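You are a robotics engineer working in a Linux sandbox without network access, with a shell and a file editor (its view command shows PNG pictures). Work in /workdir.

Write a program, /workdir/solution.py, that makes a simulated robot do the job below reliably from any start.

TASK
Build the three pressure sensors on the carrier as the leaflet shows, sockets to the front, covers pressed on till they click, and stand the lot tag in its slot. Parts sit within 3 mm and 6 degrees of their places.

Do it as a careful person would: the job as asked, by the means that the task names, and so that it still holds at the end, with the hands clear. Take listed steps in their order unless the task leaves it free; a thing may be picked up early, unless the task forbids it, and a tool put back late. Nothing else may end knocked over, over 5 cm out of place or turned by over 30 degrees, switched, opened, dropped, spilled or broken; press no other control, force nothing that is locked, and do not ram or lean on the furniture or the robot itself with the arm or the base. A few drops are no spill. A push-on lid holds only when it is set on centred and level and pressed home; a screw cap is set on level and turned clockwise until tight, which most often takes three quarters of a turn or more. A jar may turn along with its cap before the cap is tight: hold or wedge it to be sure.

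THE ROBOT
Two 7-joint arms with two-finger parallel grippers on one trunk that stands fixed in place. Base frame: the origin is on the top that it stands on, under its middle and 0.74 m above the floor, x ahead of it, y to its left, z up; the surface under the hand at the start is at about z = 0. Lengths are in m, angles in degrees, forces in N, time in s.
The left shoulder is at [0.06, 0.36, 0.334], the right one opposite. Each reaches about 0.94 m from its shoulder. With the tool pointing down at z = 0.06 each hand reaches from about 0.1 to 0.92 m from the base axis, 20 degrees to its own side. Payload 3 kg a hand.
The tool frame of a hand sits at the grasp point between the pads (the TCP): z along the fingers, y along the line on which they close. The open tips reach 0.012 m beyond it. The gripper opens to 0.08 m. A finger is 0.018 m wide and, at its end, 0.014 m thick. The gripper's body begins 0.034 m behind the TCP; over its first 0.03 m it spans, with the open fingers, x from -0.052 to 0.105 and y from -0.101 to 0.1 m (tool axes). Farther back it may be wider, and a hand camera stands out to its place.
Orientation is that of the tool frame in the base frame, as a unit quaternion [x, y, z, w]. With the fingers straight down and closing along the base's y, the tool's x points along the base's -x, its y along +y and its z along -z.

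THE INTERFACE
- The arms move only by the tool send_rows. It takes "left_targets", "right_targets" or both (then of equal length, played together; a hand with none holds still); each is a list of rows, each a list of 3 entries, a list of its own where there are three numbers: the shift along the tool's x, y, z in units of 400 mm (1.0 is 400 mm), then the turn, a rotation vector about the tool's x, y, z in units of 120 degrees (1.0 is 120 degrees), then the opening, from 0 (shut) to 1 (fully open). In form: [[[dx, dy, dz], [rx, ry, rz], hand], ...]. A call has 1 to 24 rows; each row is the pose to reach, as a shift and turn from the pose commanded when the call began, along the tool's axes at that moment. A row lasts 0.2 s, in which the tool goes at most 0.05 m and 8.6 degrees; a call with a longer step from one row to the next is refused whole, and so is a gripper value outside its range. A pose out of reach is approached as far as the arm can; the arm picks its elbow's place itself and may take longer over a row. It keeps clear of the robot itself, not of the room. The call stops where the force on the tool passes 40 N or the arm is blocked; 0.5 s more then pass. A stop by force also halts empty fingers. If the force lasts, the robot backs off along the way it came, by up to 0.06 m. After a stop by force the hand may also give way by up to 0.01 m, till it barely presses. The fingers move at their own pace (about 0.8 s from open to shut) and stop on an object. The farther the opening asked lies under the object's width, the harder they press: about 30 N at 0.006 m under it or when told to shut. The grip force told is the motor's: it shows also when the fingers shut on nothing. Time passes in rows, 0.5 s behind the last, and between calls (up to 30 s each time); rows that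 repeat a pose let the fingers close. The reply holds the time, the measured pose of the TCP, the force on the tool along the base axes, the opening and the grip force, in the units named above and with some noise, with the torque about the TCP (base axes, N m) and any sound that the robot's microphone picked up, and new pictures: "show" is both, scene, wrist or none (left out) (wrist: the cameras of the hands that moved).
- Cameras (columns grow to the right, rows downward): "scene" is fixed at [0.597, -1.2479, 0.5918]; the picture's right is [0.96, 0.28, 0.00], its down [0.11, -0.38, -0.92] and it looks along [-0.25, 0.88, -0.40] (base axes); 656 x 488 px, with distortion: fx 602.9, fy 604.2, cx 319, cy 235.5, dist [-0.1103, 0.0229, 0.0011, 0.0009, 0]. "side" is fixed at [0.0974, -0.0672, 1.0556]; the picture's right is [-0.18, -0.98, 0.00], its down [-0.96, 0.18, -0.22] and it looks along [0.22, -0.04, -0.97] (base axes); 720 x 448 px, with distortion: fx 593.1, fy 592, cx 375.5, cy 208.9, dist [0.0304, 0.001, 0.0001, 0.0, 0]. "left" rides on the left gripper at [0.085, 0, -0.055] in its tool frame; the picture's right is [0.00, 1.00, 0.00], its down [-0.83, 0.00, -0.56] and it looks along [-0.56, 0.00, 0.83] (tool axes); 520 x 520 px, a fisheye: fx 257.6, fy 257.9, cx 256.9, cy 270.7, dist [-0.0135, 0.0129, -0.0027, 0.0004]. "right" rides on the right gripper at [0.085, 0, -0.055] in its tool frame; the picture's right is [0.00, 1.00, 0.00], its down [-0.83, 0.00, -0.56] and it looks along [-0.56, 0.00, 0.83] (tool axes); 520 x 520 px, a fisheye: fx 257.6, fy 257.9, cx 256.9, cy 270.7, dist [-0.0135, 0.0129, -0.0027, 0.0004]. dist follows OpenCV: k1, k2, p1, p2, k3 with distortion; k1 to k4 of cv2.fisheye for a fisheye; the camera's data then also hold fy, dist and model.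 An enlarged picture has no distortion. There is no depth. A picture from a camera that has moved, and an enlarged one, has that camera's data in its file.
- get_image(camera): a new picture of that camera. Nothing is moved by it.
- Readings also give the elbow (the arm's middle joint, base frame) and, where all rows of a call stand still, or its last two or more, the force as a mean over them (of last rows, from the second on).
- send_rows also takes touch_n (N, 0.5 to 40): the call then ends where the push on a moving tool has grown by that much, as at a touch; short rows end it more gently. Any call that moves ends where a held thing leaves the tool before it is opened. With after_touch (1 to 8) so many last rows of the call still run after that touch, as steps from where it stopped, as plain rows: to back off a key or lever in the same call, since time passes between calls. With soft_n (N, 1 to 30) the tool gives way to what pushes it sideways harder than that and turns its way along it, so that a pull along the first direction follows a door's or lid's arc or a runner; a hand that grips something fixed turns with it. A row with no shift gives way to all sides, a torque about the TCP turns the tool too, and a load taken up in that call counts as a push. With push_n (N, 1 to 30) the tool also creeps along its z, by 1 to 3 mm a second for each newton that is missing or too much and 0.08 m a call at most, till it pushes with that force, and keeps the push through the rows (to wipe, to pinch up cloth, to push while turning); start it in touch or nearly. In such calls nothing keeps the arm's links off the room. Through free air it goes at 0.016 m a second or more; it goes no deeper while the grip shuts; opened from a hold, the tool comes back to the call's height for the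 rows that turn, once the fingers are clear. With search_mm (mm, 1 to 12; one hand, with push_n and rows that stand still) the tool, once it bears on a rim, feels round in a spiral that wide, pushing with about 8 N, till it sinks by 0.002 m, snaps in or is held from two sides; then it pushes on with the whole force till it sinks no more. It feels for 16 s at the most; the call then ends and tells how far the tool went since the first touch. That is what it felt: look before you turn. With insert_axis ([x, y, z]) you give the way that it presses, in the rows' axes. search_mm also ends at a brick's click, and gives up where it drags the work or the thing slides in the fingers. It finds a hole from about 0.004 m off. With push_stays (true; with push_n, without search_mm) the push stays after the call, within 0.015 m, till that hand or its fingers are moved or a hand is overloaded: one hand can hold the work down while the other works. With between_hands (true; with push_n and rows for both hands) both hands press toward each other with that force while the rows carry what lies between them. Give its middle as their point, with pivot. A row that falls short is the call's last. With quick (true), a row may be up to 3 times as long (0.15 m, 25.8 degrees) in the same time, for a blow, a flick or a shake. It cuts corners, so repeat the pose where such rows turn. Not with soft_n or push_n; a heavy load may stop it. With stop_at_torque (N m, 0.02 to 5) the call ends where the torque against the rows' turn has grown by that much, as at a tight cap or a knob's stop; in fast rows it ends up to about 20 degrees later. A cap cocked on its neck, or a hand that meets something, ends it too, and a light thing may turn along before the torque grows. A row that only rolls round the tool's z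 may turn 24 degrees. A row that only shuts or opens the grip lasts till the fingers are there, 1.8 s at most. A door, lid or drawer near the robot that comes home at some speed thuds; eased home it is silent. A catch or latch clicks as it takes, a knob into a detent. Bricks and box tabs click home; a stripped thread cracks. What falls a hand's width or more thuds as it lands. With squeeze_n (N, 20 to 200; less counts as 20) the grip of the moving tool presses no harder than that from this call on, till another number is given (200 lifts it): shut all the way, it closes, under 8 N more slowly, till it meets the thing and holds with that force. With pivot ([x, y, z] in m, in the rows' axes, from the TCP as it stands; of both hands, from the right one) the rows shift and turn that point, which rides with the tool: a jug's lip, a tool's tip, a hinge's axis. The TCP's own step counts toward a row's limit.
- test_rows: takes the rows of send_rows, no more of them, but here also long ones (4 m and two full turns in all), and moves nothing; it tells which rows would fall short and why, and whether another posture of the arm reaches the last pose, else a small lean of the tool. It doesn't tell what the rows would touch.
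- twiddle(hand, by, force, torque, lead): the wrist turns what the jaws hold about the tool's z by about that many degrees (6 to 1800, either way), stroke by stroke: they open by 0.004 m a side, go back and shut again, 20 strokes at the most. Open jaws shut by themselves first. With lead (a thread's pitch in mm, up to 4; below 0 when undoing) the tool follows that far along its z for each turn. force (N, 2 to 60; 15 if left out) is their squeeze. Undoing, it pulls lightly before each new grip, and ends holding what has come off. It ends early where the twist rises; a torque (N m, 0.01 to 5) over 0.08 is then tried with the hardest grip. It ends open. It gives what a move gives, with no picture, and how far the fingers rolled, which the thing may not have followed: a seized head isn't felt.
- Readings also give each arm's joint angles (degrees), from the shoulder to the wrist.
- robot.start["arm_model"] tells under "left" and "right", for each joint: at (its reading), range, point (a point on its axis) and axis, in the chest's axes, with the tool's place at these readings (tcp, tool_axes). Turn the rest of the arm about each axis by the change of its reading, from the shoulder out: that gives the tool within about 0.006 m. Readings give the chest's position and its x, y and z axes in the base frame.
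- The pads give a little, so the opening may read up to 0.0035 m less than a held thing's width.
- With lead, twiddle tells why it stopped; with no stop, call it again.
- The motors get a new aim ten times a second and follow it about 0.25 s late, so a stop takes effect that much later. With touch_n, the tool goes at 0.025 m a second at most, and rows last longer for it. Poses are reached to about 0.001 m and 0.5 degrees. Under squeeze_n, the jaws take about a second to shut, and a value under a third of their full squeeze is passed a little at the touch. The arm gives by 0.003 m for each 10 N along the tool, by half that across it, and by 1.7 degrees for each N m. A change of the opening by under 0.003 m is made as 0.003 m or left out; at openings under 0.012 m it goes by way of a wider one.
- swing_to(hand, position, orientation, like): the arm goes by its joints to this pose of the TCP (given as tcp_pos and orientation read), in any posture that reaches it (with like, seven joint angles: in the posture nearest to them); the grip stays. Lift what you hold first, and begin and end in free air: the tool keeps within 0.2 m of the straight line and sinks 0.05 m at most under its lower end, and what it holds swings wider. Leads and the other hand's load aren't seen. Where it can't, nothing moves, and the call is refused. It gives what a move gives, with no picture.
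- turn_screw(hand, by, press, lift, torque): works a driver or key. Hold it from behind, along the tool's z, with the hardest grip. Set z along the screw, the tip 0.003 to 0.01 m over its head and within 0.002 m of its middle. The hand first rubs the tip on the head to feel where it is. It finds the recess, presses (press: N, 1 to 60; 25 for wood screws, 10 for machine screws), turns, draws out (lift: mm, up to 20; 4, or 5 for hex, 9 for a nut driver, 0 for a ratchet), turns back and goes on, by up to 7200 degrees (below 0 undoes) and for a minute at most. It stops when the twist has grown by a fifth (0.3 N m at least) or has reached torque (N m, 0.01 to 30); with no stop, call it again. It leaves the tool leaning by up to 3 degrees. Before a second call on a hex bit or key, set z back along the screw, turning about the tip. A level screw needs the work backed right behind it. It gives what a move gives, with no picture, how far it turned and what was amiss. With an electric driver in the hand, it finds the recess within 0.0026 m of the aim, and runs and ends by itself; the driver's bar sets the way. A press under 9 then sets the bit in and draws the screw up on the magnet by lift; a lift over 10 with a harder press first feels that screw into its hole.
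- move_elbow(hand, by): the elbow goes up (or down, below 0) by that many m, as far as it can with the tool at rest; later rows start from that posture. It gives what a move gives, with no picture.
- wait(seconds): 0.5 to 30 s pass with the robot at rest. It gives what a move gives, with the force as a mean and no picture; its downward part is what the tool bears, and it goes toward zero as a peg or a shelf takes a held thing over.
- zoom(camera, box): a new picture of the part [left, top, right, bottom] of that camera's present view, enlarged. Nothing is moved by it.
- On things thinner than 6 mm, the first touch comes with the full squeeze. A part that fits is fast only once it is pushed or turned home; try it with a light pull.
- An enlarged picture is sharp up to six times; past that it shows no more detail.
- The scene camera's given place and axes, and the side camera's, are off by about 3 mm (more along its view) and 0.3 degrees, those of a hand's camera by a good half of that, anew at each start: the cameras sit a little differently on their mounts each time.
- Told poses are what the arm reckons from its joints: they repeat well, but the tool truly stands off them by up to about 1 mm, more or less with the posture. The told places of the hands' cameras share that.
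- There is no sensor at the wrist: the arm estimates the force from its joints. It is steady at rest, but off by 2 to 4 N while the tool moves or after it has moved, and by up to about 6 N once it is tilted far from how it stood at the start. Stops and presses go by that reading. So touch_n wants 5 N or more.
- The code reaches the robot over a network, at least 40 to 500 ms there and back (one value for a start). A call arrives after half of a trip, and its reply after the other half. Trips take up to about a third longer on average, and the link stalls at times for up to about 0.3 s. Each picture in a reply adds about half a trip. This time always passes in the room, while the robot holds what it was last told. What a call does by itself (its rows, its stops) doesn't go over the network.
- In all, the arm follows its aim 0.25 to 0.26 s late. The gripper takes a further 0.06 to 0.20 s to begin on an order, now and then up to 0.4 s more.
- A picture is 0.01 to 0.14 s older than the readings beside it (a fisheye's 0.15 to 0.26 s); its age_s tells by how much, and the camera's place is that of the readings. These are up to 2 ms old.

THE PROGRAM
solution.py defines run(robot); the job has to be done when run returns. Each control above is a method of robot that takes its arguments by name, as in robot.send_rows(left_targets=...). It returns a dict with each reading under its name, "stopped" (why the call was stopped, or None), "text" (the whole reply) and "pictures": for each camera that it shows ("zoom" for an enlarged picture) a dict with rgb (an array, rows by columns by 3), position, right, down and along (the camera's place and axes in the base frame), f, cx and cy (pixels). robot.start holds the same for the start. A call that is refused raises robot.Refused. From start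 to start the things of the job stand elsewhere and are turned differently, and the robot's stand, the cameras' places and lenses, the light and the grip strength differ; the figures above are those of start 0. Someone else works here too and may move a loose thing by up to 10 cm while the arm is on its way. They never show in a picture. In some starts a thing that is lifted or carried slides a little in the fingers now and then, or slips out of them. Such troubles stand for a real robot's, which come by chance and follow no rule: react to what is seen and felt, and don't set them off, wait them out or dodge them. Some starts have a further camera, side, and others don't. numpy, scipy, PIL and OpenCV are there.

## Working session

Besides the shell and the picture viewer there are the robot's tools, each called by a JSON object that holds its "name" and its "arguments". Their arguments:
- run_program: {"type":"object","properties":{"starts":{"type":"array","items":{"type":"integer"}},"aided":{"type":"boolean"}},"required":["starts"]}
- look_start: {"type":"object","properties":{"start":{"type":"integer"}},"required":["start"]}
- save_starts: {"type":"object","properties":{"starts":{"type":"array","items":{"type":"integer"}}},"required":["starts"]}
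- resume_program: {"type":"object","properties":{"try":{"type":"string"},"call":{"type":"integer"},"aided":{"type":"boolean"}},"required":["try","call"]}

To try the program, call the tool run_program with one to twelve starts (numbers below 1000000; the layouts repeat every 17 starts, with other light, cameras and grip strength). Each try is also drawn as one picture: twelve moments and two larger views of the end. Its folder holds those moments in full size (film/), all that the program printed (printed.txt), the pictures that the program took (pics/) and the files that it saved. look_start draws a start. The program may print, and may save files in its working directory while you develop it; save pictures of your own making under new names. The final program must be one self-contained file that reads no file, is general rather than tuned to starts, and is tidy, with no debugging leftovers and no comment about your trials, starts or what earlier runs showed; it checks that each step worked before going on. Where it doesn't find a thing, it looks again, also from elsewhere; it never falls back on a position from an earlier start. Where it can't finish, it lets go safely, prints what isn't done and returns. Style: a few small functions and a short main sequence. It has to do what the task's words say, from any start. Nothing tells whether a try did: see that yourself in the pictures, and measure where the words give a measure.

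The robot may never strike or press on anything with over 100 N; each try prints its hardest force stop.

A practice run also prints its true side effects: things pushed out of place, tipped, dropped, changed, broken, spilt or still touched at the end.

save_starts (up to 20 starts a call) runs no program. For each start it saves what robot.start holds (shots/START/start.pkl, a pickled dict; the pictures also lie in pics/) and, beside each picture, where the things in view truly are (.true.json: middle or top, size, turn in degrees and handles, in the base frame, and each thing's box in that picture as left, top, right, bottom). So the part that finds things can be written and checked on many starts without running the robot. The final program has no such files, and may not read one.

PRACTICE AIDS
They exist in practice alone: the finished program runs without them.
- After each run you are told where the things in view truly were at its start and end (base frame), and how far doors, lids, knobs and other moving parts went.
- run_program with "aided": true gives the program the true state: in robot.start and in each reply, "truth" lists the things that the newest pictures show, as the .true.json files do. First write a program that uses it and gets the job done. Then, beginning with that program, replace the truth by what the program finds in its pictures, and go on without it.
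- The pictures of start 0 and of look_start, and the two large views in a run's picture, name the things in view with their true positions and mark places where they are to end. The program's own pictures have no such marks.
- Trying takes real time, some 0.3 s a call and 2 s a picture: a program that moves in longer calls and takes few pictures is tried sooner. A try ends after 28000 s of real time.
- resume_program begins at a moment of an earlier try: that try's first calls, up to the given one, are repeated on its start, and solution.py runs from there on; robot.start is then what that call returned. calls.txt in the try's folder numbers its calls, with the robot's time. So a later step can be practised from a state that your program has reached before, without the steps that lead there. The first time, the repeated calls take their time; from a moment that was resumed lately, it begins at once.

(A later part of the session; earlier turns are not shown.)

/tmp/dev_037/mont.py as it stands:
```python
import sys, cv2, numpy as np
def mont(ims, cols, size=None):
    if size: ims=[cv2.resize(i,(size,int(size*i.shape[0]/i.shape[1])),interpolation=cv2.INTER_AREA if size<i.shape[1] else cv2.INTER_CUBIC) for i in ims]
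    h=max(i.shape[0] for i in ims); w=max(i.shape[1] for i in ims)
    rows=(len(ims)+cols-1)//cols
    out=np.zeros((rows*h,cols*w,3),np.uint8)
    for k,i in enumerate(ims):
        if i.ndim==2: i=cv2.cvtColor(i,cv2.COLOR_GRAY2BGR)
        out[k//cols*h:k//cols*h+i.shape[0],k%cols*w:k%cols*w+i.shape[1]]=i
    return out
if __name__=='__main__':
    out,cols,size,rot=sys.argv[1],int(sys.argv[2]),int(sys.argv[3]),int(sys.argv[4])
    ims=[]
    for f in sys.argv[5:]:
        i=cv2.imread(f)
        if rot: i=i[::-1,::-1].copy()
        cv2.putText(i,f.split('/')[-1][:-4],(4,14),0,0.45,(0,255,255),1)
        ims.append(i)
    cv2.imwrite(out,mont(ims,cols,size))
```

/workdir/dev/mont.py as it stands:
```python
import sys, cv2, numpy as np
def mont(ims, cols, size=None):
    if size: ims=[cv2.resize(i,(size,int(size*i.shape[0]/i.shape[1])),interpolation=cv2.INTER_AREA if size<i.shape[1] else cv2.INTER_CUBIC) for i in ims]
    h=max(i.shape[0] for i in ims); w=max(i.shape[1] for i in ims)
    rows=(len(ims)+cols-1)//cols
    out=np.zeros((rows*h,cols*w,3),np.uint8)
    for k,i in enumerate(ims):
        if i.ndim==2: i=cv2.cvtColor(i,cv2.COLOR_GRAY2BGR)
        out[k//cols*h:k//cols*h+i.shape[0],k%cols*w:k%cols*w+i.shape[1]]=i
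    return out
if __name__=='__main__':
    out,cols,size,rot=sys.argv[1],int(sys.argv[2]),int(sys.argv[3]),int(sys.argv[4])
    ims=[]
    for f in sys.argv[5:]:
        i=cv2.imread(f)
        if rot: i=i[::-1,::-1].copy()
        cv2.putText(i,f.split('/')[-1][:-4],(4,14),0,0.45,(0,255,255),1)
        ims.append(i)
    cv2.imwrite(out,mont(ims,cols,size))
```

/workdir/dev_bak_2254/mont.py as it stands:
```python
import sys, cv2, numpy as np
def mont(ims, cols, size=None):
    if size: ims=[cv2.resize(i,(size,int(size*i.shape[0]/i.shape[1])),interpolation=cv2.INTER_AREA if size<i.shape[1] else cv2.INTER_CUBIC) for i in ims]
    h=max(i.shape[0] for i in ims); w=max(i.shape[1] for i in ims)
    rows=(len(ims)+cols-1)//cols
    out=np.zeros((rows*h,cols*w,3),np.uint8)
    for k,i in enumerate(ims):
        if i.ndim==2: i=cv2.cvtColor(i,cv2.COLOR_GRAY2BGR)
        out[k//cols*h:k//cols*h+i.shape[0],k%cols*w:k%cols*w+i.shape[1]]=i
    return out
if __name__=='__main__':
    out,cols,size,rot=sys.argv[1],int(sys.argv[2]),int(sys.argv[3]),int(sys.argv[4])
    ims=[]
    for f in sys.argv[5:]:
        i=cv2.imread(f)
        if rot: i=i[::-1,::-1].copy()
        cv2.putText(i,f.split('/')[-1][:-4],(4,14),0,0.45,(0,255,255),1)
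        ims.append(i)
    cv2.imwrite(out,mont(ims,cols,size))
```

{"name": "run_program", "arguments": {"starts": [69,70,71,72,73,74,75,76,77,78,79,80]}}

```text
start 69: the program ran to its end; ended at 699 s after 400 calls; force stops 0; side effects: none; picture: runs/057_start69/film.png
truly, at the start (base frame, m): lot tag middle [0.419, -0.268, 0.027], turned -87.0 degrees; white sensor housing middle [0.271, 0.34, 0.014], turned -99.0 degrees; pressure cell middle [0.268, -0.207, 0.01], turned -87.0 degrees; red sensor board middle [0.357, -0.346, 0.02], turned -87.0 degrees; black sensor housing middle [0.209, 0.456, 0.014], turned -56.0 degrees; pressure cell middle [0.272, -0.277, 0.01], turned -87.0 degrees; green sensor board middle [0.348, -0.199, 0.02], turned -87.0 degrees; blue sensor housing middle [0.193, 0.242, 0.014], turned -70.0 degrees; pressure cell middle [0.276, -0.347, 0.01], turned -87.0 degrees; yellow sensor board middle [0.353, -0.272, 0.02], turned -87.0 degrees; white sensor cover middle [0.446, 0.443, 0.005], turned -71.0 degrees; black sensor cover middle [0.375, 0.249, 0.005], turned -57.0 degrees; blue sensor cover middle [0.384, 0.349, 0.005], turned -87.0 degrees; leaflet middle [0.571, 0.155, 0.133], turned -94.0 degrees; sensor parts holder middle [0.33, -0.274, 0.008], turned -87.0 degrees
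truly, at the end (base frame, m): lot tag middle [0.285, -0.104, 0.029], turned 0.0 degrees; white sensor housing middle [0.278, 0.135, 0.022], turned -90.0 degrees; pressure cell middle [0.285, 0.135, 0.016], turned -100.0 degrees; red sensor board middle [0.285, 0.135, 0.028], turned -90.0 degrees; black sensor housing middle [0.278, 0.045, 0.022], turned -90.0 degrees; pressure cell middle [0.285, 0.046, 0.016], turned -100.0 degrees; green sensor board middle [0.285, 0.045, 0.028], turned -90.0 degrees; blue sensor housing middle [0.278, -0.045, 0.022], turned -90.0 degrees; pressure cell middle [0.284, -0.045, 0.016], turned -100.0 degrees; yellow sensor board middle [0.284, -0.045, 0.028], turned -90.0 degrees; white sensor cover middle [0.285, 0.135, 0.034], turned -90.0 degrees; black sensor cover middle [0.285, 0.045, 0.034], turned -90.0 degrees; blue sensor cover middle [0.285, -0.045, 0.034], turned -90.0 degrees; sensor parts holder middle [0.33, -0.274, 0.008], turned -87.0 degrees

start 70: the program ran to its end; ended at 843 s after 464 calls; force stops 0; side effects: none; picture: runs/057_start70/film.png
truly, at the start (base frame, m): lot tag middle [0.341, -0.326, 0.027], turned -89.0 degrees; white sensor housing middle [0.211, 0.295, 0.014], turned -100.0 degrees; pressure cell middle [0.192, -0.258, 0.01], turned -89.0 degrees; red sensor board middle [0.275, -0.401, 0.02], turned -89.0 degrees; black sensor housing middle [0.212, 0.382, 0.014], turned -115.0 degrees; pressure cell middle [0.193, -0.328, 0.01], turned -89.0 degrees; green sensor board middle [0.273, -0.253, 0.02], turned -89.0 degrees; blue sensor housing middle [0.201, 0.206, 0.014], turned -116.0 degrees; pressure cell middle [0.194, -0.398, 0.01], turned -89.0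 degrees; yellow sensor board middle [0.274, -0.327, 0.02], turned -89.0 degrees; white sensor cover middle [0.516, 0.383, 0.005], turned -94.0 degrees; black sensor cover middle [0.407, 0.154, 0.005], turned -82.0 degrees; blue sensor cover middle [0.4, 0.257, 0.005], turned -115.0 degrees; leaflet middle [0.588, 0.029, 0.133], turned -88.0 degrees; sensor parts holder middle [0.251, -0.327, 0.008], turned -89.0 degrees
truly, at the end (base frame, m): lot tag middle [0.285, -0.154, 0.029], turned 0.0 degrees; white sensor housing middle [0.278, 0.085, 0.022], turned -90.0 degrees; pressure cell middle [0.285, 0.086, 0.016], turned -155.0 degrees; red sensor board middle [0.285, 0.086, 0.028], turned -90.0 degrees; black sensor housing middle [0.278, -0.005, 0.022], turned -90.0 degrees; pressure cell middle [0.285, -0.005, 0.016], turned -131.0 degrees; green sensor board middle [0.285, -0.006, 0.028], turned -90.0 degrees; blue sensor housing middle [0.278, -0.094, 0.022], turned -90.0 degrees; pressure cell middle [0.285, -0.094, 0.016], turned -60.0 degrees; yellow sensor board middle [0.286, -0.094, 0.028], turned -90.0 degrees; white sensor cover middle [0.285, 0.085, 0.034], turned -90.0 degrees; black sensor cover middle [0.285, -0.005, 0.034], turned -90.0 degrees; blue sensor cover middle [0.285, -0.094, 0.034], turned -90.0 degrees; sensor parts holder middle [0.251, -0.327, 0.008], turned -89.0 degrees
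white housing: it is not where it was seen

start 71: the program ran to its end; ended at 726 s after 452 calls; force stops 0; side effects: none; picture: runs/057_start71/film.png
truly, at the start (base frame, m): lot tag middle [0.386, -0.313, 0.027], turned -72.0 degrees; white sensor housing middle [0.173, 0.252, 0.014], turned -90.0 degrees; pressure cell middle [0.223, -0.293, 0.01], turned -72.0 degrees; red sensor board middle [0.345, -0.404, 0.02], turned -72.0 degrees; black sensor housing middle [0.26, 0.402, 0.014], turned -115.0 degrees; pressure cell middle [0.245, -0.36, 0.01], turned -72.0 degrees; green sensor board middle [0.299, -0.264, 0.02], turned -72.0 degrees; blue sensor housing middle [0.297, 0.223, 0.014], turned -81.0 degrees; pressure cell middle [0.267, -0.426, 0.01], turned -72.0 degrees; yellow sensor board middle [0.322, -0.334, 0.02], turned -72.0 degrees; white sensor cover middle [0.468, 0.39, 0.005], turned -93.0 degrees; black sensor cover middle [0.403, 0.184, 0.005], turned -90.0 degrees; blue sensor cover middle [0.483, 0.287, 0.005], turned -98.0 degrees; leaflet middle [0.558, 0.002, 0.133], turned -90.0 degrees; sensor parts holder middle [0.3, -0.341, 0.008], turned -72.0 degrees
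truly, at the end (base frame, m): lot tag middle [0.285, -0.154, 0.029], turned 0.0 degrees; white sensor housing middle [0.278, 0.085, 0.022], turned -90.0 degrees; red sensor board middle [0.285, 0.085, 0.028], turned -89.0 degrees; black sensor housing middle [0.278, -0.005, 0.022], turned -90.0 degrees; green sensor board middle [0.285, -0.005, 0.028], turned -90.0 degrees; blue sensor housing middle [0.278, -0.094, 0.022], turned -90.0 degrees; yellow sensor board middle [0.284, -0.094, 0.028], turned -90.0 degrees; white sensor cover middle [0.285, 0.085, 0.034], turned -90.0 degrees; black sensor cover middle [0.285, -0.005, 0.034], turned -90.0 degrees; blue sensor cover middle [0.285, -0.094, 0.034], turned -90.0 degrees; sensor parts holder middle [0.3, -0.341, 0.008], turned -72.0 degrees
yellow board: it is not where it was seen

start 72: the program ran to its end; ended at 647 s after 451 calls; force stops 0; side effects: none; picture: runs/057_start72/film.png
truly, at the start (base frame, m): lot tag middle [0.344, -0.337, 0.027], turned -86.0 degrees; white sensor housing middle [0.173, 0.226, 0.014], turned -94.0 degrees; pressure cell middle [0.192, -0.277, 0.01], turned -86.0 degrees; red sensor board middle [0.282, -0.415, 0.02], turned -86.0 degrees; black sensor housing middle [0.256, 0.395, 0.014], turned -124.0 degrees; pressure cell middle [0.197, -0.347, 0.01], turned -86.0 degrees; green sensor board middle [0.272, -0.267, 0.02], turned -86.0 degrees; blue sensor housing middle [0.139, 0.119, 0.014], turned -60.0 degrees; pressure cell middle [0.201, -0.416, 0.01], turned -86.0 degrees; yellow sensor board middle [0.277, -0.341, 0.02], turned -86.0 degrees; white sensor cover middle [0.509, 0.303, 0.005], turned -70.0 degrees; black sensor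 cover middle [0.419, 0.163, 0.005], turned -61.0 degrees; blue sensor cover middle [0.402, 0.327, 0.005], turned -58.0 degrees; leaflet middle [0.629, -0.037, 0.133], turned -93.0 degrees; sensor parts holder middle [0.254, -0.343, 0.008], turned -86.0 degrees
truly, at the end (base frame, m): lot tag middle [0.285, -0.154, 0.029], turned 0.0 degrees; white sensor housing middle [0.278, 0.085, 0.022], turned -90.0 degrees; pressure cell middle [0.285, 0.085, 0.016], turned -139.0 degrees; red sensor board middle [0.285, 0.085, 0.028], turned -90.0 degrees; black sensor housing middle [0.278, -0.005, 0.022], turned -90.0 degrees; pressure cell middle [0.285, -0.005, 0.016], turned -132.0 degrees; green sensor board middle [0.285, -0.005, 0.028], turned -90.0 degrees; blue sensor housing middle [0.278, -0.095, 0.022], turned -90.0 degrees; pressure cell middle [0.285, -0.095, 0.016], turned -60.0 degrees; yellow sensor board middle [0.286, -0.094, 0.028], turned -90.0 degrees; white sensor cover middle [0.285, 0.085, 0.034], turned -90.0 degrees; black sensor cover middle [0.285, -0.005, 0.034], turned -90.0 degrees; blue sensor cover middle [0.285, -0.095, 0.034], turned -90.0 degrees; sensor parts holder middle [0.254, -0.343, 0.008], turned -86.0 degrees

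start 73: the program ran to its end; ended at 604 s after 393 calls; force stops 0; side effects: none; picture: runs/057_start73/film.png
truly, at the start (base frame, m): lot tag middle [0.443, -0.402, 0.027], turned -70.0 degrees; white sensor housing middle [0.161, 0.21, 0.014], turned -103.0 degrees; pressure cell middle [0.28, -0.386, 0.01], turned -70.0 degrees; red sensor board middle [0.405, -0.494, 0.02], turned -70.0 degrees; black sensor housing middle [0.282, 0.274, 0.014], turned -127.0 degrees; pressure cell middle [0.304, -0.451, 0.01], turned -70.0 degrees; green sensor board middle [0.355, -0.354, 0.02], turned -70.0 degrees; blue sensor housing middle [0.152, 0.001, 0.014], turned -76.0 degrees; pressure cell middle [0.328, -0.517, 0.01], turned -70.0 degrees; yellow sensor board middle [0.38, -0.424, 0.02], turned -70.0 degrees; white sensor cover middle [0.496, 0.228, 0.005], turned -77.0 degrees; black sensor cover middle [0.324, 0.109, 0.005], turned -83.0 degrees; blue sensor cover middle [0.384, 0.185, 0.005], turned -89.0 degrees; leaflet middle [0.642, -0.091, 0.133], turned -89.0 degrees; sensor parts holder middle [0.359, -0.432, 0.008], turned -70.0 degrees
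truly, at the end (base frame, m): lot tag middle [0.285, -0.254, 0.029], turned 0.0 degrees; white sensor housing middle [0.278, -0.015, 0.022], turned -90.0 degrees; pressure cell middle [0.286, -0.015, 0.016], turned -79.0 degrees; red sensor board middle [0.286, -0.015, 0.028], turned -90.0 degrees; black sensor housing middle [0.278, -0.105, 0.022], turned -90.0 degrees; pressure cell middle [0.285, -0.105, 0.016], turned -60.0 degrees; green sensor board middle [0.285, -0.105, 0.028], turned -90.0 degrees; blue sensor housing middle [0.278, -0.194, 0.022], turned -90.0 degrees; pressure cell middle [0.285, -0.194, 0.016], turned -70.0 degrees; yellow sensor board middle [0.285, -0.195, 0.028], turned -90.0 degrees; white sensor cover middle [0.285, -0.015, 0.034], turned -90.0 degrees; black sensor cover middle [0.285, -0.105, 0.034], turned -90.0 degrees; blue sensor cover middle [0.285, -0.194, 0.034], turned -90.0 degrees; sensor parts holder middle [0.358, -0.431, 0.008], turned -70.0 degrees

start 74: the program ran to its end; ended at 739 s after 447 calls; force stops 0; side effects: none; picture: runs/057_start74/film.png
truly, at the start (base frame, m): lot tag middle [0.347, -0.393, 0.027], turned -104.0 degrees; white sensor housing middle [0.25, 0.311, 0.014], turned -77.0 degrees; pressure cell middle [0.219, -0.29, 0.01], turned -104.0 degrees; red sensor board middle [0.264, -0.449, 0.02], turned -104.0 degrees; black sensor housing middle [0.206, 0.42, 0.014], turned -88.0 degrees; pressure cell middle [0.203, -0.358, 0.01], turned -104.0 degrees; green sensor board middle [0.299, -0.305, 0.02], turned -104.0 degrees; blue sensor housing middle [0.243, 0.207, 0.014], turned -101.0 degrees; pressure cell middle [0.186, -0.426, 0.01], turned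 -104.0 degrees; yellow sensor board middle [0.282, -0.377, 0.02], turned -104.0 degrees; white sensor cover middle [0.369, 0.439, 0.005], turned -105.0 degrees; black sensor cover middle [0.411, 0.168, 0.005], turned -116.0 degrees; blue sensor cover middle [0.479, 0.306, 0.005], turned -80.0 degrees; leaflet middle [0.574, -0.119, 0.133], turned -93.0 degrees; sensor parts holder middle [0.259, -0.371, 0.008], turned -104.0 degrees
truly, at the end (base frame, m): lot tag middle [0.285, -0.154, 0.029], turned 0.0 degrees; white sensor housing middle [0.278, 0.085, 0.022], turned -90.0 degrees; pressure cell middle [0.285, 0.085, 0.016], turned -56.0 degrees; red sensor board middle [0.286, 0.085, 0.028], turned -90.0 degrees; black sensor housing middle [0.278, -0.005, 0.022], turned -90.0 degrees; pressure cell middle [0.285, -0.005, 0.016], turned -120.0 degrees; green sensor board middle [0.286, -0.005, 0.028], turned -90.0 degrees; blue sensor housing middle [0.278, -0.095, 0.022], turned -90.0 degrees; pressure cell middle [0.286, -0.094, 0.016], turned -60.0 degrees; yellow sensor board middle [0.286, -0.095, 0.028], turned -90.0 degrees; white sensor cover middle [0.285, 0.085, 0.034], turned -90.0 degrees; black sensor cover middle [0.285, -0.005, 0.034], turned -90.0 degrees; blue sensor cover middle [0.285, -0.095, 0.034], turned -90.0 degrees; sensor parts holder middle [0.259, -0.371, 0.008], turned -104.0 degrees

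start 75: the program ran to its end; ended at 789 s after 441 calls; force stops 0; side effects: none; picture: runs/057_start75/film.png
truly, at the start (base frame, m): lot tag middle [0.388, -0.307, 0.027], turned -112.0 degrees; white sensor housing middle [0.19, 0.405, 0.014], turned -102.0 degrees; pressure cell middle [0.276, -0.188, 0.01], turned -112.0 degrees; red sensor board middle [0.299, -0.351, 0.02], turned -112.0 degrees; black sensor housing middle [0.184, 0.53, 0.014], turned -81.0 degrees; pressure cell middle [0.251, -0.253, 0.01], turned -112.0 degrees; green sensor board middle [0.353, -0.214, 0.02], turned -112.0 degrees; blue sensor housing middle [0.276, 0.301, 0.014], turned -71.0 degrees; pressure cell middle [0.225, -0.318, 0.01], turned -112.0 degrees; yellow sensor board middle [0.326, -0.282, 0.02], turned -112.0 degrees; white sensor cover middle [0.322, 0.527, 0.005], turned -67.0 degrees; black sensor cover middle [0.38, 0.311, 0.005], turned -91.0 degrees; blue sensor cover middle [0.32, 0.434, 0.005], turned -96.0 degrees; leaflet middle [0.583, 0.201, 0.133], turned -94.0 degrees; sensor parts holder middle [0.305, -0.274, 0.008], turned -112.0 degrees
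truly, at the end (base frame, m): lot tag middle [0.285, -0.054, 0.029], turned 0.0 degrees; white sensor housing middle [0.278, 0.185, 0.022], turned -90.0 degrees; pressure cell middle [0.285, 0.185, 0.016], turned -109.0 degrees; red sensor board middle [0.285, 0.186, 0.028], turned -90.0 degrees; black sensor housing middle [0.278, 0.095, 0.022], turned -90.0 degrees; pressure cell middle [0.285, 0.095, 0.016], turned -120.0 degrees; green sensor board middle [0.284, 0.095, 0.028], turned -90.0 degrees; blue sensor housing middle [0.278, 0.005, 0.022], turned -90.0 degrees; pressure cell middle [0.286, 0.005, 0.016], turned -120.0 degrees; yellow sensor board middle [0.285, 0.005, 0.028], turned -90.0 degrees; white sensor cover middle [0.285, 0.185, 0.034], turned -90.0 degrees; black sensor cover middle [0.285, 0.095, 0.034], turned -90.0 degrees; blue sensor cover middle [0.285, 0.005, 0.034], turned -90.0 degrees; sensor parts holder middle [0.305, -0.274, 0.008], turned -112.0 degrees; leaflet middle [0.583, 0.201, 0.133], turned -94.0 degrees
black housing: it is not where it was seen

start 76: the program ran to its end; ended at 712 s after 437 calls; force stops 0; side effects: none; picture: runs/057_start76/film.png
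truly, at the start (base frame, m): lot tag middle [0.427, -0.314, 0.027], turned -81.0 degrees; white sensor housing middle [0.261, 0.297, 0.014], turned -102.0 degrees; pressure cell middle [0.27, -0.268, 0.01], turned -81.0 degrees; red sensor board middle [0.372, -0.397, 0.02], turned -81.0 degrees; black sensor housing middle [0.206, 0.402, 0.014], turned -117.0 degrees; pressure cell middle [0.281, -0.337, 0.01], turned -81.0 degrees; green sensor board middle [0.349, -0.251, 0.02], turned -81.0 degrees; blue sensor housing middle [0.284, 0.192, 0.014], turned -94.0 degrees; pressure cell middle [0.292, -0.406, 0.01], turned -81.0 degrees; yellow sensor board middle [0.361, -0.324, 0.02], turned -81.0 degrees; white sensor cover middle [0.334, 0.435, 0.005], turned -71.0 degrees; black sensor cover middle [0.394, 0.205, 0.005], turned -78.0 degrees; blue sensor cover middle [0.431, 0.289, 0.005], turned -80.0 degrees; leaflet middle [0.605, 0.092, 0.133], turned -96.0 degrees; sensor parts holder middle [0.338, -0.328, 0.008], turned -81.0 degrees
truly, at the end (base frame, m): lot tag middle [0.285, -0.154, 0.029], turned 0.0 degrees; white sensor housing middle [0.278, 0.085, 0.022], turned -90.0 degrees; pressure cell middle [0.285, 0.085, 0.016], turned -117.0 degrees; red sensor board middle [0.285, 0.084, 0.028], turned -90.0 degrees; black sensor housing middle [0.278, -0.005, 0.022], turned -90.0 degrees; pressure cell middle [0.285, -0.004, 0.016], turned -75.0 degrees; green sensor board middle [0.285, -0.005, 0.028], turned -89.0 degrees; blue sensor housing middle [0.278, -0.095, 0.022], turned -90.0 degrees; pressure cell middle [0.285, -0.095, 0.016], turned -78.0 degrees; yellow sensor board middle [0.285, -0.096, 0.028], turned -90.0 degrees; white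 sensor cover middle [0.285, 0.085, 0.034], turned -90.0 degrees; black sensor cover middle [0.285, -0.005, 0.034], turned -90.0 degrees; blue sensor cover middle [0.285, -0.095, 0.034], turned -90.0 degrees; sensor parts holder middle [0.338, -0.328, 0.008], turned -81.0 degrees
blue housing: it is not where it was seen
black cover: it slipped out of the fingers

start 77: the program ran to its end; ended at 600 s after 412 calls; force stops 0; side effects: none; picture: runs/057_start77/film.png
truly, at the start (base frame, m): lot tag middle [0.391, -0.391, 0.027], turned -113.0 degrees; white sensor housing middle [0.199, 0.295, 0.014], turned -78.0 degrees; pressure cell middle [0.282, -0.269, 0.01], turned -113.0 degrees; red sensor board middle [0.3, -0.433, 0.02], turned -113.0 degrees; black sensor housing middle [0.223, 0.427, 0.014], turned -97.0 degrees; pressure cell middle [0.254, -0.334, 0.01], turned -113.0 degrees; green sensor board middle [0.358, -0.297, 0.02], turned -113.0 degrees; blue sensor housing middle [0.253, 0.221, 0.014], turned -90.0 degrees; pressure cell middle [0.227, -0.398, 0.01], turned -113.0 degrees; yellow sensor board middle [0.329, -0.365, 0.02], turned -113.0 degrees; white sensor cover middle [0.5, 0.32, 0.005], turned -96.0 degrees; black sensor cover middle [0.423, 0.131, 0.005], turned -94.0 degrees; blue sensor cover middle [0.382, 0.358, 0.005], turned -53.0 degrees; leaflet middle [0.636, 0.012, 0.133], turned -92.0 degrees; sensor parts holder middle [0.308, -0.356, 0.008], turned -113.0 degrees
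truly, at the end (base frame, m): lot tag middle [0.285, -0.154, 0.029], turned 0.0 degrees; white sensor housing middle [0.278, 0.086, 0.022], turned -90.0 degrees; pressure cell middle [0.285, -0.094, 0.016], turned -102.0 degrees; red sensor board middle [0.285, 0.085, 0.028], turned -90.0 degrees; black sensor housing middle [0.278, -0.005, 0.022], turned -90.0 degrees; pressure cell middle [0.285, 0.086, 0.016], turned -120.0 degrees; green sensor board middle [0.285, -0.004, 0.028], turned -90.0 degrees; blue sensor housing middle [0.278, -0.095, 0.022], turned -90.0 degrees; pressure cell middle [0.285, -0.005, 0.016], turned -123.0 degrees; yellow sensor board middle [0.286, -0.094, 0.028], turned -90.0 degrees; white sensor cover middle [0.285, 0.086, 0.034], turned -90.0 degrees; black sensor cover middle [0.285, -0.005, 0.034], turned -90.0 degrees; blue sensor cover middle [0.285, -0.095, 0.034], turned -90.0 degrees; sensor parts holder middle [0.308, -0.356, 0.008], turned -113.0 degrees
cell of the blue housing: it slipped out of the fingers

start 78: the program ran to its end; ended at 686 s after 435 calls; force stops 0; side effects: none; picture: runs/057_start78/film.png
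truly, at the start (base frame, m): lot tag middle [0.372, -0.257, 0.027], turned -94.0 degrees; white sensor housing middle [0.199, 0.419, 0.014], turned -99.0 degrees; pressure cell middle [0.228, -0.177, 0.01], turned -94.0 degrees; red sensor board middle [0.3, -0.326, 0.02], turned -94.0 degrees; black sensor housing middle [0.184, 0.531, 0.014], turned -92.0 degrees; pressure cell middle [0.224, -0.247, 0.01], turned -94.0 degrees; green sensor board middle [0.309, -0.179, 0.02], turned -94.0 degrees; blue sensor housing middle [0.292, 0.329, 0.014], turned -122.0 degrees; pressure cell middle [0.219, -0.317, 0.01], turned -94.0 degrees; yellow sensor board middle [0.305, -0.252, 0.02], turned -94.0 degrees; white sensor cover middle [0.305, 0.531, 0.005], turned -93.0 degrees; black sensor cover middle [0.428, 0.299, 0.005], turned -113.0 degrees; blue sensor cover middle [0.437, 0.403, 0.005], turned -83.0 degrees; leaflet middle [0.617, 0.125, 0.133], turned -89.0 degrees; sensor parts holder middle [0.282, -0.251, 0.008], turned -94.0 degrees
truly, at the end (base frame, m): lot tag middle [0.285, -0.054, 0.029], turned 0.0 degrees; white sensor housing middle [0.278, 0.185, 0.022], turned -90.0 degrees; pressure cell middle [0.286, 0.185, 0.016], turned -101.0 degrees; red sensor board middle [0.286, 0.186, 0.028], turned -90.0 degrees; black sensor housing middle [0.278, 0.095, 0.022], turned -90.0 degrees; pressure cell middle [0.285, 0.096, 0.016], turned -114.0 degrees; green sensor board middle [0.285, 0.096, 0.028], turned -89.0 degrees; blue sensor housing middle [0.278, 0.005, 0.022], turned -90.0 degrees; pressure cell middle [0.285, 0.005, 0.016], turned -125.0 degrees; yellow sensor board middle [0.284, 0.005, 0.028], turned -90.0 degrees; white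 sensor cover middle [0.285, 0.185, 0.034], turned -90.0 degrees; black sensor cover middle [0.285, 0.096, 0.034], turned -90.0 degrees; blue sensor cover middle [0.285, 0.005, 0.034], turned -90.0 degrees; sensor parts holder middle [0.282, -0.251, 0.008], turned -94.0 degrees

start 79: the program ran to its end; ended at 580 s after 403 calls; force stops 0; side effects: none; picture: runs/057_start79/film.png
truly, at the start (base frame, m): lot tag middle [0.386, -0.42, 0.027], turned -70.0 degrees; white sensor housing middle [0.153, 0.227, 0.014], turned -118.0 degrees; pressure cell middle [0.223, -0.403, 0.01], turned -70.0 degrees; red sensor board middle [0.347, -0.512, 0.02], turned -70.0 degrees; black sensor housing middle [0.267, 0.212, 0.014], turned -65.0 degrees; pressure cell middle [0.246, -0.469, 0.01], turned -70.0 degrees; green sensor board middle [0.298, -0.372, 0.02], turned -70.0 degrees; blue sensor housing middle [0.211, 0.104, 0.014], turned -66.0 degrees; pressure cell middle [0.27, -0.535, 0.01], turned -70.0 degrees; yellow sensor board middle [0.323, -0.442, 0.02], turned -70.0 degrees; white sensor cover middle [0.304, 0.35, 0.005], turned -95.0 degrees; black sensor cover middle [0.397, 0.081, 0.005], turned -83.0 degrees; blue sensor cover middle [0.387, 0.177, 0.005], turned -95.0 degrees; sensor parts holder middle [0.301, -0.45, 0.008], turned -70.0 degrees; leaflet middle [0.622, -0.234, 0.133], turned -86.0 degrees
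truly, at the end (base frame, m): lot tag middle [0.285, -0.254, 0.029], turned 0.0 degrees; white sensor housing middle [0.278, -0.015, 0.022], turned -90.0 degrees; pressure cell middle [0.284, -0.015, 0.016], turned -48.0 degrees; red sensor board middle [0.285, -0.014, 0.028], turned -90.0 degrees; black sensor housing middle [0.278, -0.105, 0.022], turned -90.0 degrees; pressure cell middle [0.285, -0.105, 0.016], turned -66.0 degrees; green sensor board middle [0.286, -0.105, 0.028], turned -90.0 degrees; blue sensor housing middle [0.278, -0.195, 0.022], turned -90.0 degrees; pressure cell middle [0.285, -0.196, 0.016], turned -71.0 degrees; yellow sensor board middle [0.285, -0.196, 0.028], turned -90.0 degrees; white sensor cover middle [0.285, -0.015, 0.034], turned -90.0 degrees; black sensor cover middle [0.285, -0.105, 0.034], turned -90.0 degrees; blue sensor cover middle [0.285, -0.195, 0.034], turned -90.0 degrees; sensor parts holder middle [0.301, -0.449, 0.008], turned -70.0 degrees; leaflet middle [0.622, -0.234, 0.133], turned -86.0 degrees

start 80: the program ran to its end; ended at 770 s after 411 calls; force stops 0; side effects: none; picture: runs/057_start80/film.png
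truly, at the start (base frame, m): lot tag middle [0.397, -0.23, 0.027], turned -63.0 degrees; white sensor housing middle [0.248, 0.409, 0.014], turned -85.0 degrees; pressure cell middle [0.233, -0.234, 0.01], turned -63.0 degrees; red sensor board middle [0.37, -0.326, 0.02], turned -63.0 degrees; black sensor housing middle [0.287, 0.521, 0.014], turned -71.0 degrees; pressure cell middle [0.265, -0.297, 0.01], turned -63.0 degrees; green sensor board middle [0.304, -0.194, 0.02], turned -63.0 degrees; blue sensor housing middle [0.138, 0.177, 0.014], turned -104.0 degrees; pressure cell middle [0.296, -0.359, 0.01], turned -63.0 degrees; yellow sensor board middle [0.337, -0.26, 0.02], turned -63.0 degrees; white sensor cover middle [0.422, 0.499, 0.005], turned -88.0 degrees; black sensor cover middle [0.42, 0.297, 0.005], turned -81.0 degrees; blue sensor cover middle [0.398, 0.403, 0.005], turned -66.0 degrees; leaflet middle [0.615, 0.036, 0.133], turned -84.0 degrees; sensor parts holder middle [0.317, -0.271, 0.008], turned -63.0 degrees
truly, at the end (base frame, m): lot tag middle [0.285, -0.054, 0.029], turned 0.0 degrees; white sensor housing middle [0.278, 0.185, 0.022], turned -89.0 degrees; pressure cell middle [0.285, 0.185, 0.016], turned -76.0 degrees; red sensor board middle [0.285, 0.185, 0.028], turned -89.0 degrees; black sensor housing middle [0.278, 0.095, 0.022], turned -90.0 degrees; pressure cell middle [0.285, 0.096, 0.016], turned -94.0 degrees; green sensor board middle [0.285, 0.096, 0.028], turned -90.0 degrees; blue sensor housing middle [0.278, 0.005, 0.022], turned -90.0 degrees; pressure cell middle [0.285, 0.005, 0.016], turned -96.0 degrees; yellow sensor board middle [0.285, 0.004, 0.028], turned -90.0 degrees; white sensor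 cover middle [0.285, 0.185, 0.034], turned -89.0 degrees; black sensor cover middle [0.285, 0.095, 0.034], turned -90.0 degrees; blue sensor cover middle [0.285, 0.005, 0.034], turned -90.0 degrees; sensor parts holder middle [0.316, -0.271, 0.008], turned -63.0 degrees
```

```bash
cd /workdir; ls runs/057_start71/pics | grep zoom | grep png | tr '\n' ' '; for s in 69 70 71 72 73 74 75 76 77 78 79 80; do echo -n "$s: "; cat runs/057_start$s/printed.txt | tr '\n' ';'; echo; done; ls runs/057_start71
```

```text
074_zoom.png 083_zoom.png 097_zoom.png 107_zoom.png 121_zoom.png 130_zoom.png 166_zoom.png 176_zoom.png 207_zoom.png 217_zoom.png 247_zoom.png 257_zoom.png 270_zoom.png 278_zoom.png 312_zoom.png 320_zoom.png 353_zoom.png 357_zoom.png 370_zoom.png 379_zoom.png 394_zoom.png 403_zoom.png 425_zoom.png 433_zoom.png 454_zoom.png 462_zoom.png 487_zoom.png 495_zoom.png 69: 
70: white housing: it is not where it was seen;
71: yellow board: it is not where it was seen;
72: 
73: 
74: 
75: black housing: it is not where it was seen;
76: blue housing: it is not where it was seen;black cover: it slipped out of the fingers;
77: cell of the blue housing: it slipped out of the fingers;
78: 
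79: 
80: 
calls.txt
film
film.png
pics
printed.txt
solution.py
```

View /workdir/runs/057_start71/film.png

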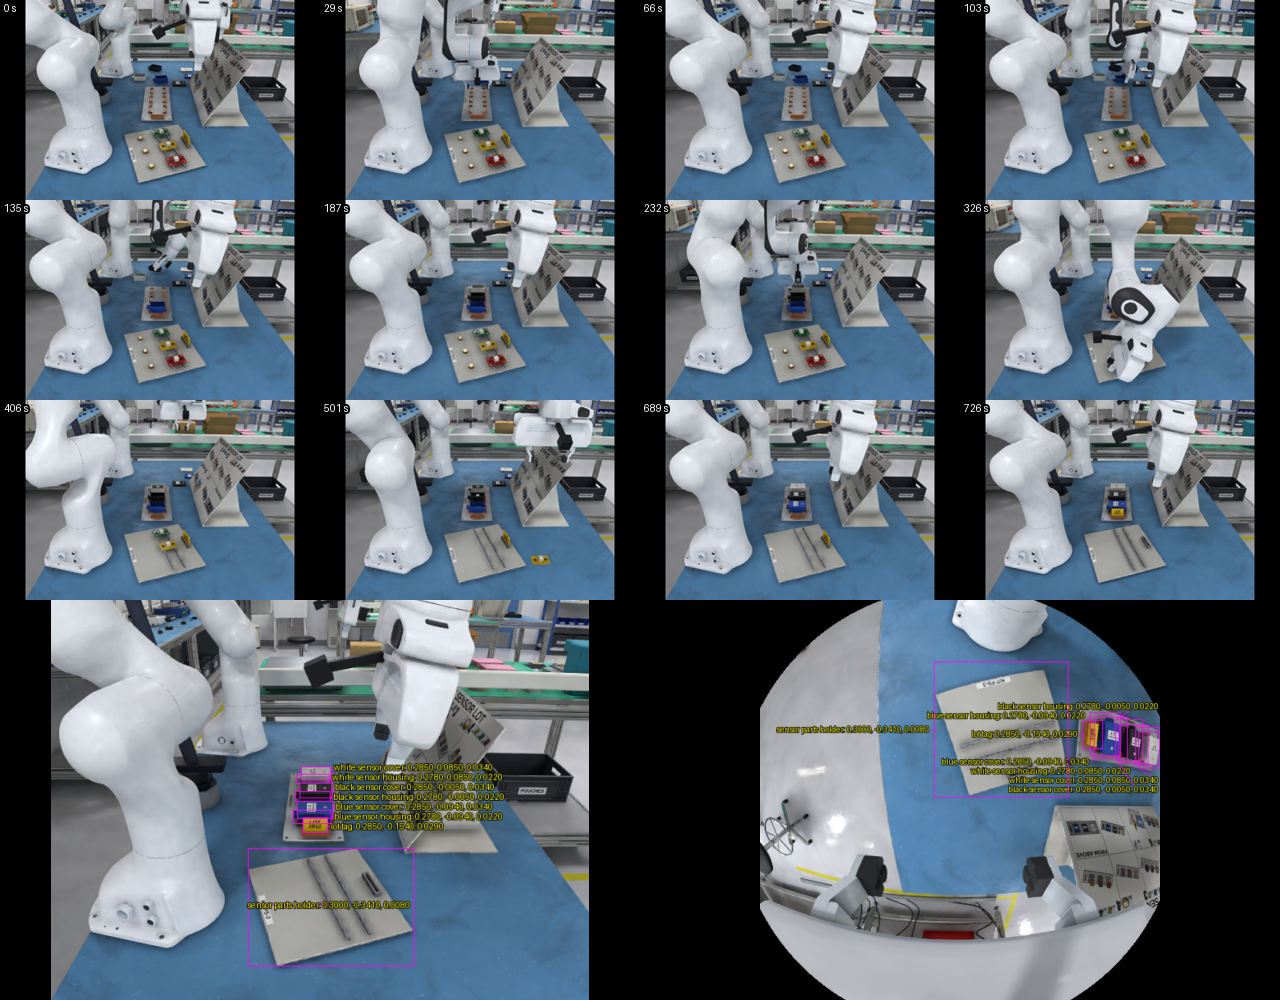

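```bash
cd /workdir; rm -f v/a.png; P=runs/057_start71/pics; python3 dev/mont.py v/a.png 3 420 0 $P/176_zoom.png $P/217_zoom.png $P/257_zoom.png $P/278_zoom.png $P/320_zoom.png $P/379_zoom.png
```

```text
(no output)
```

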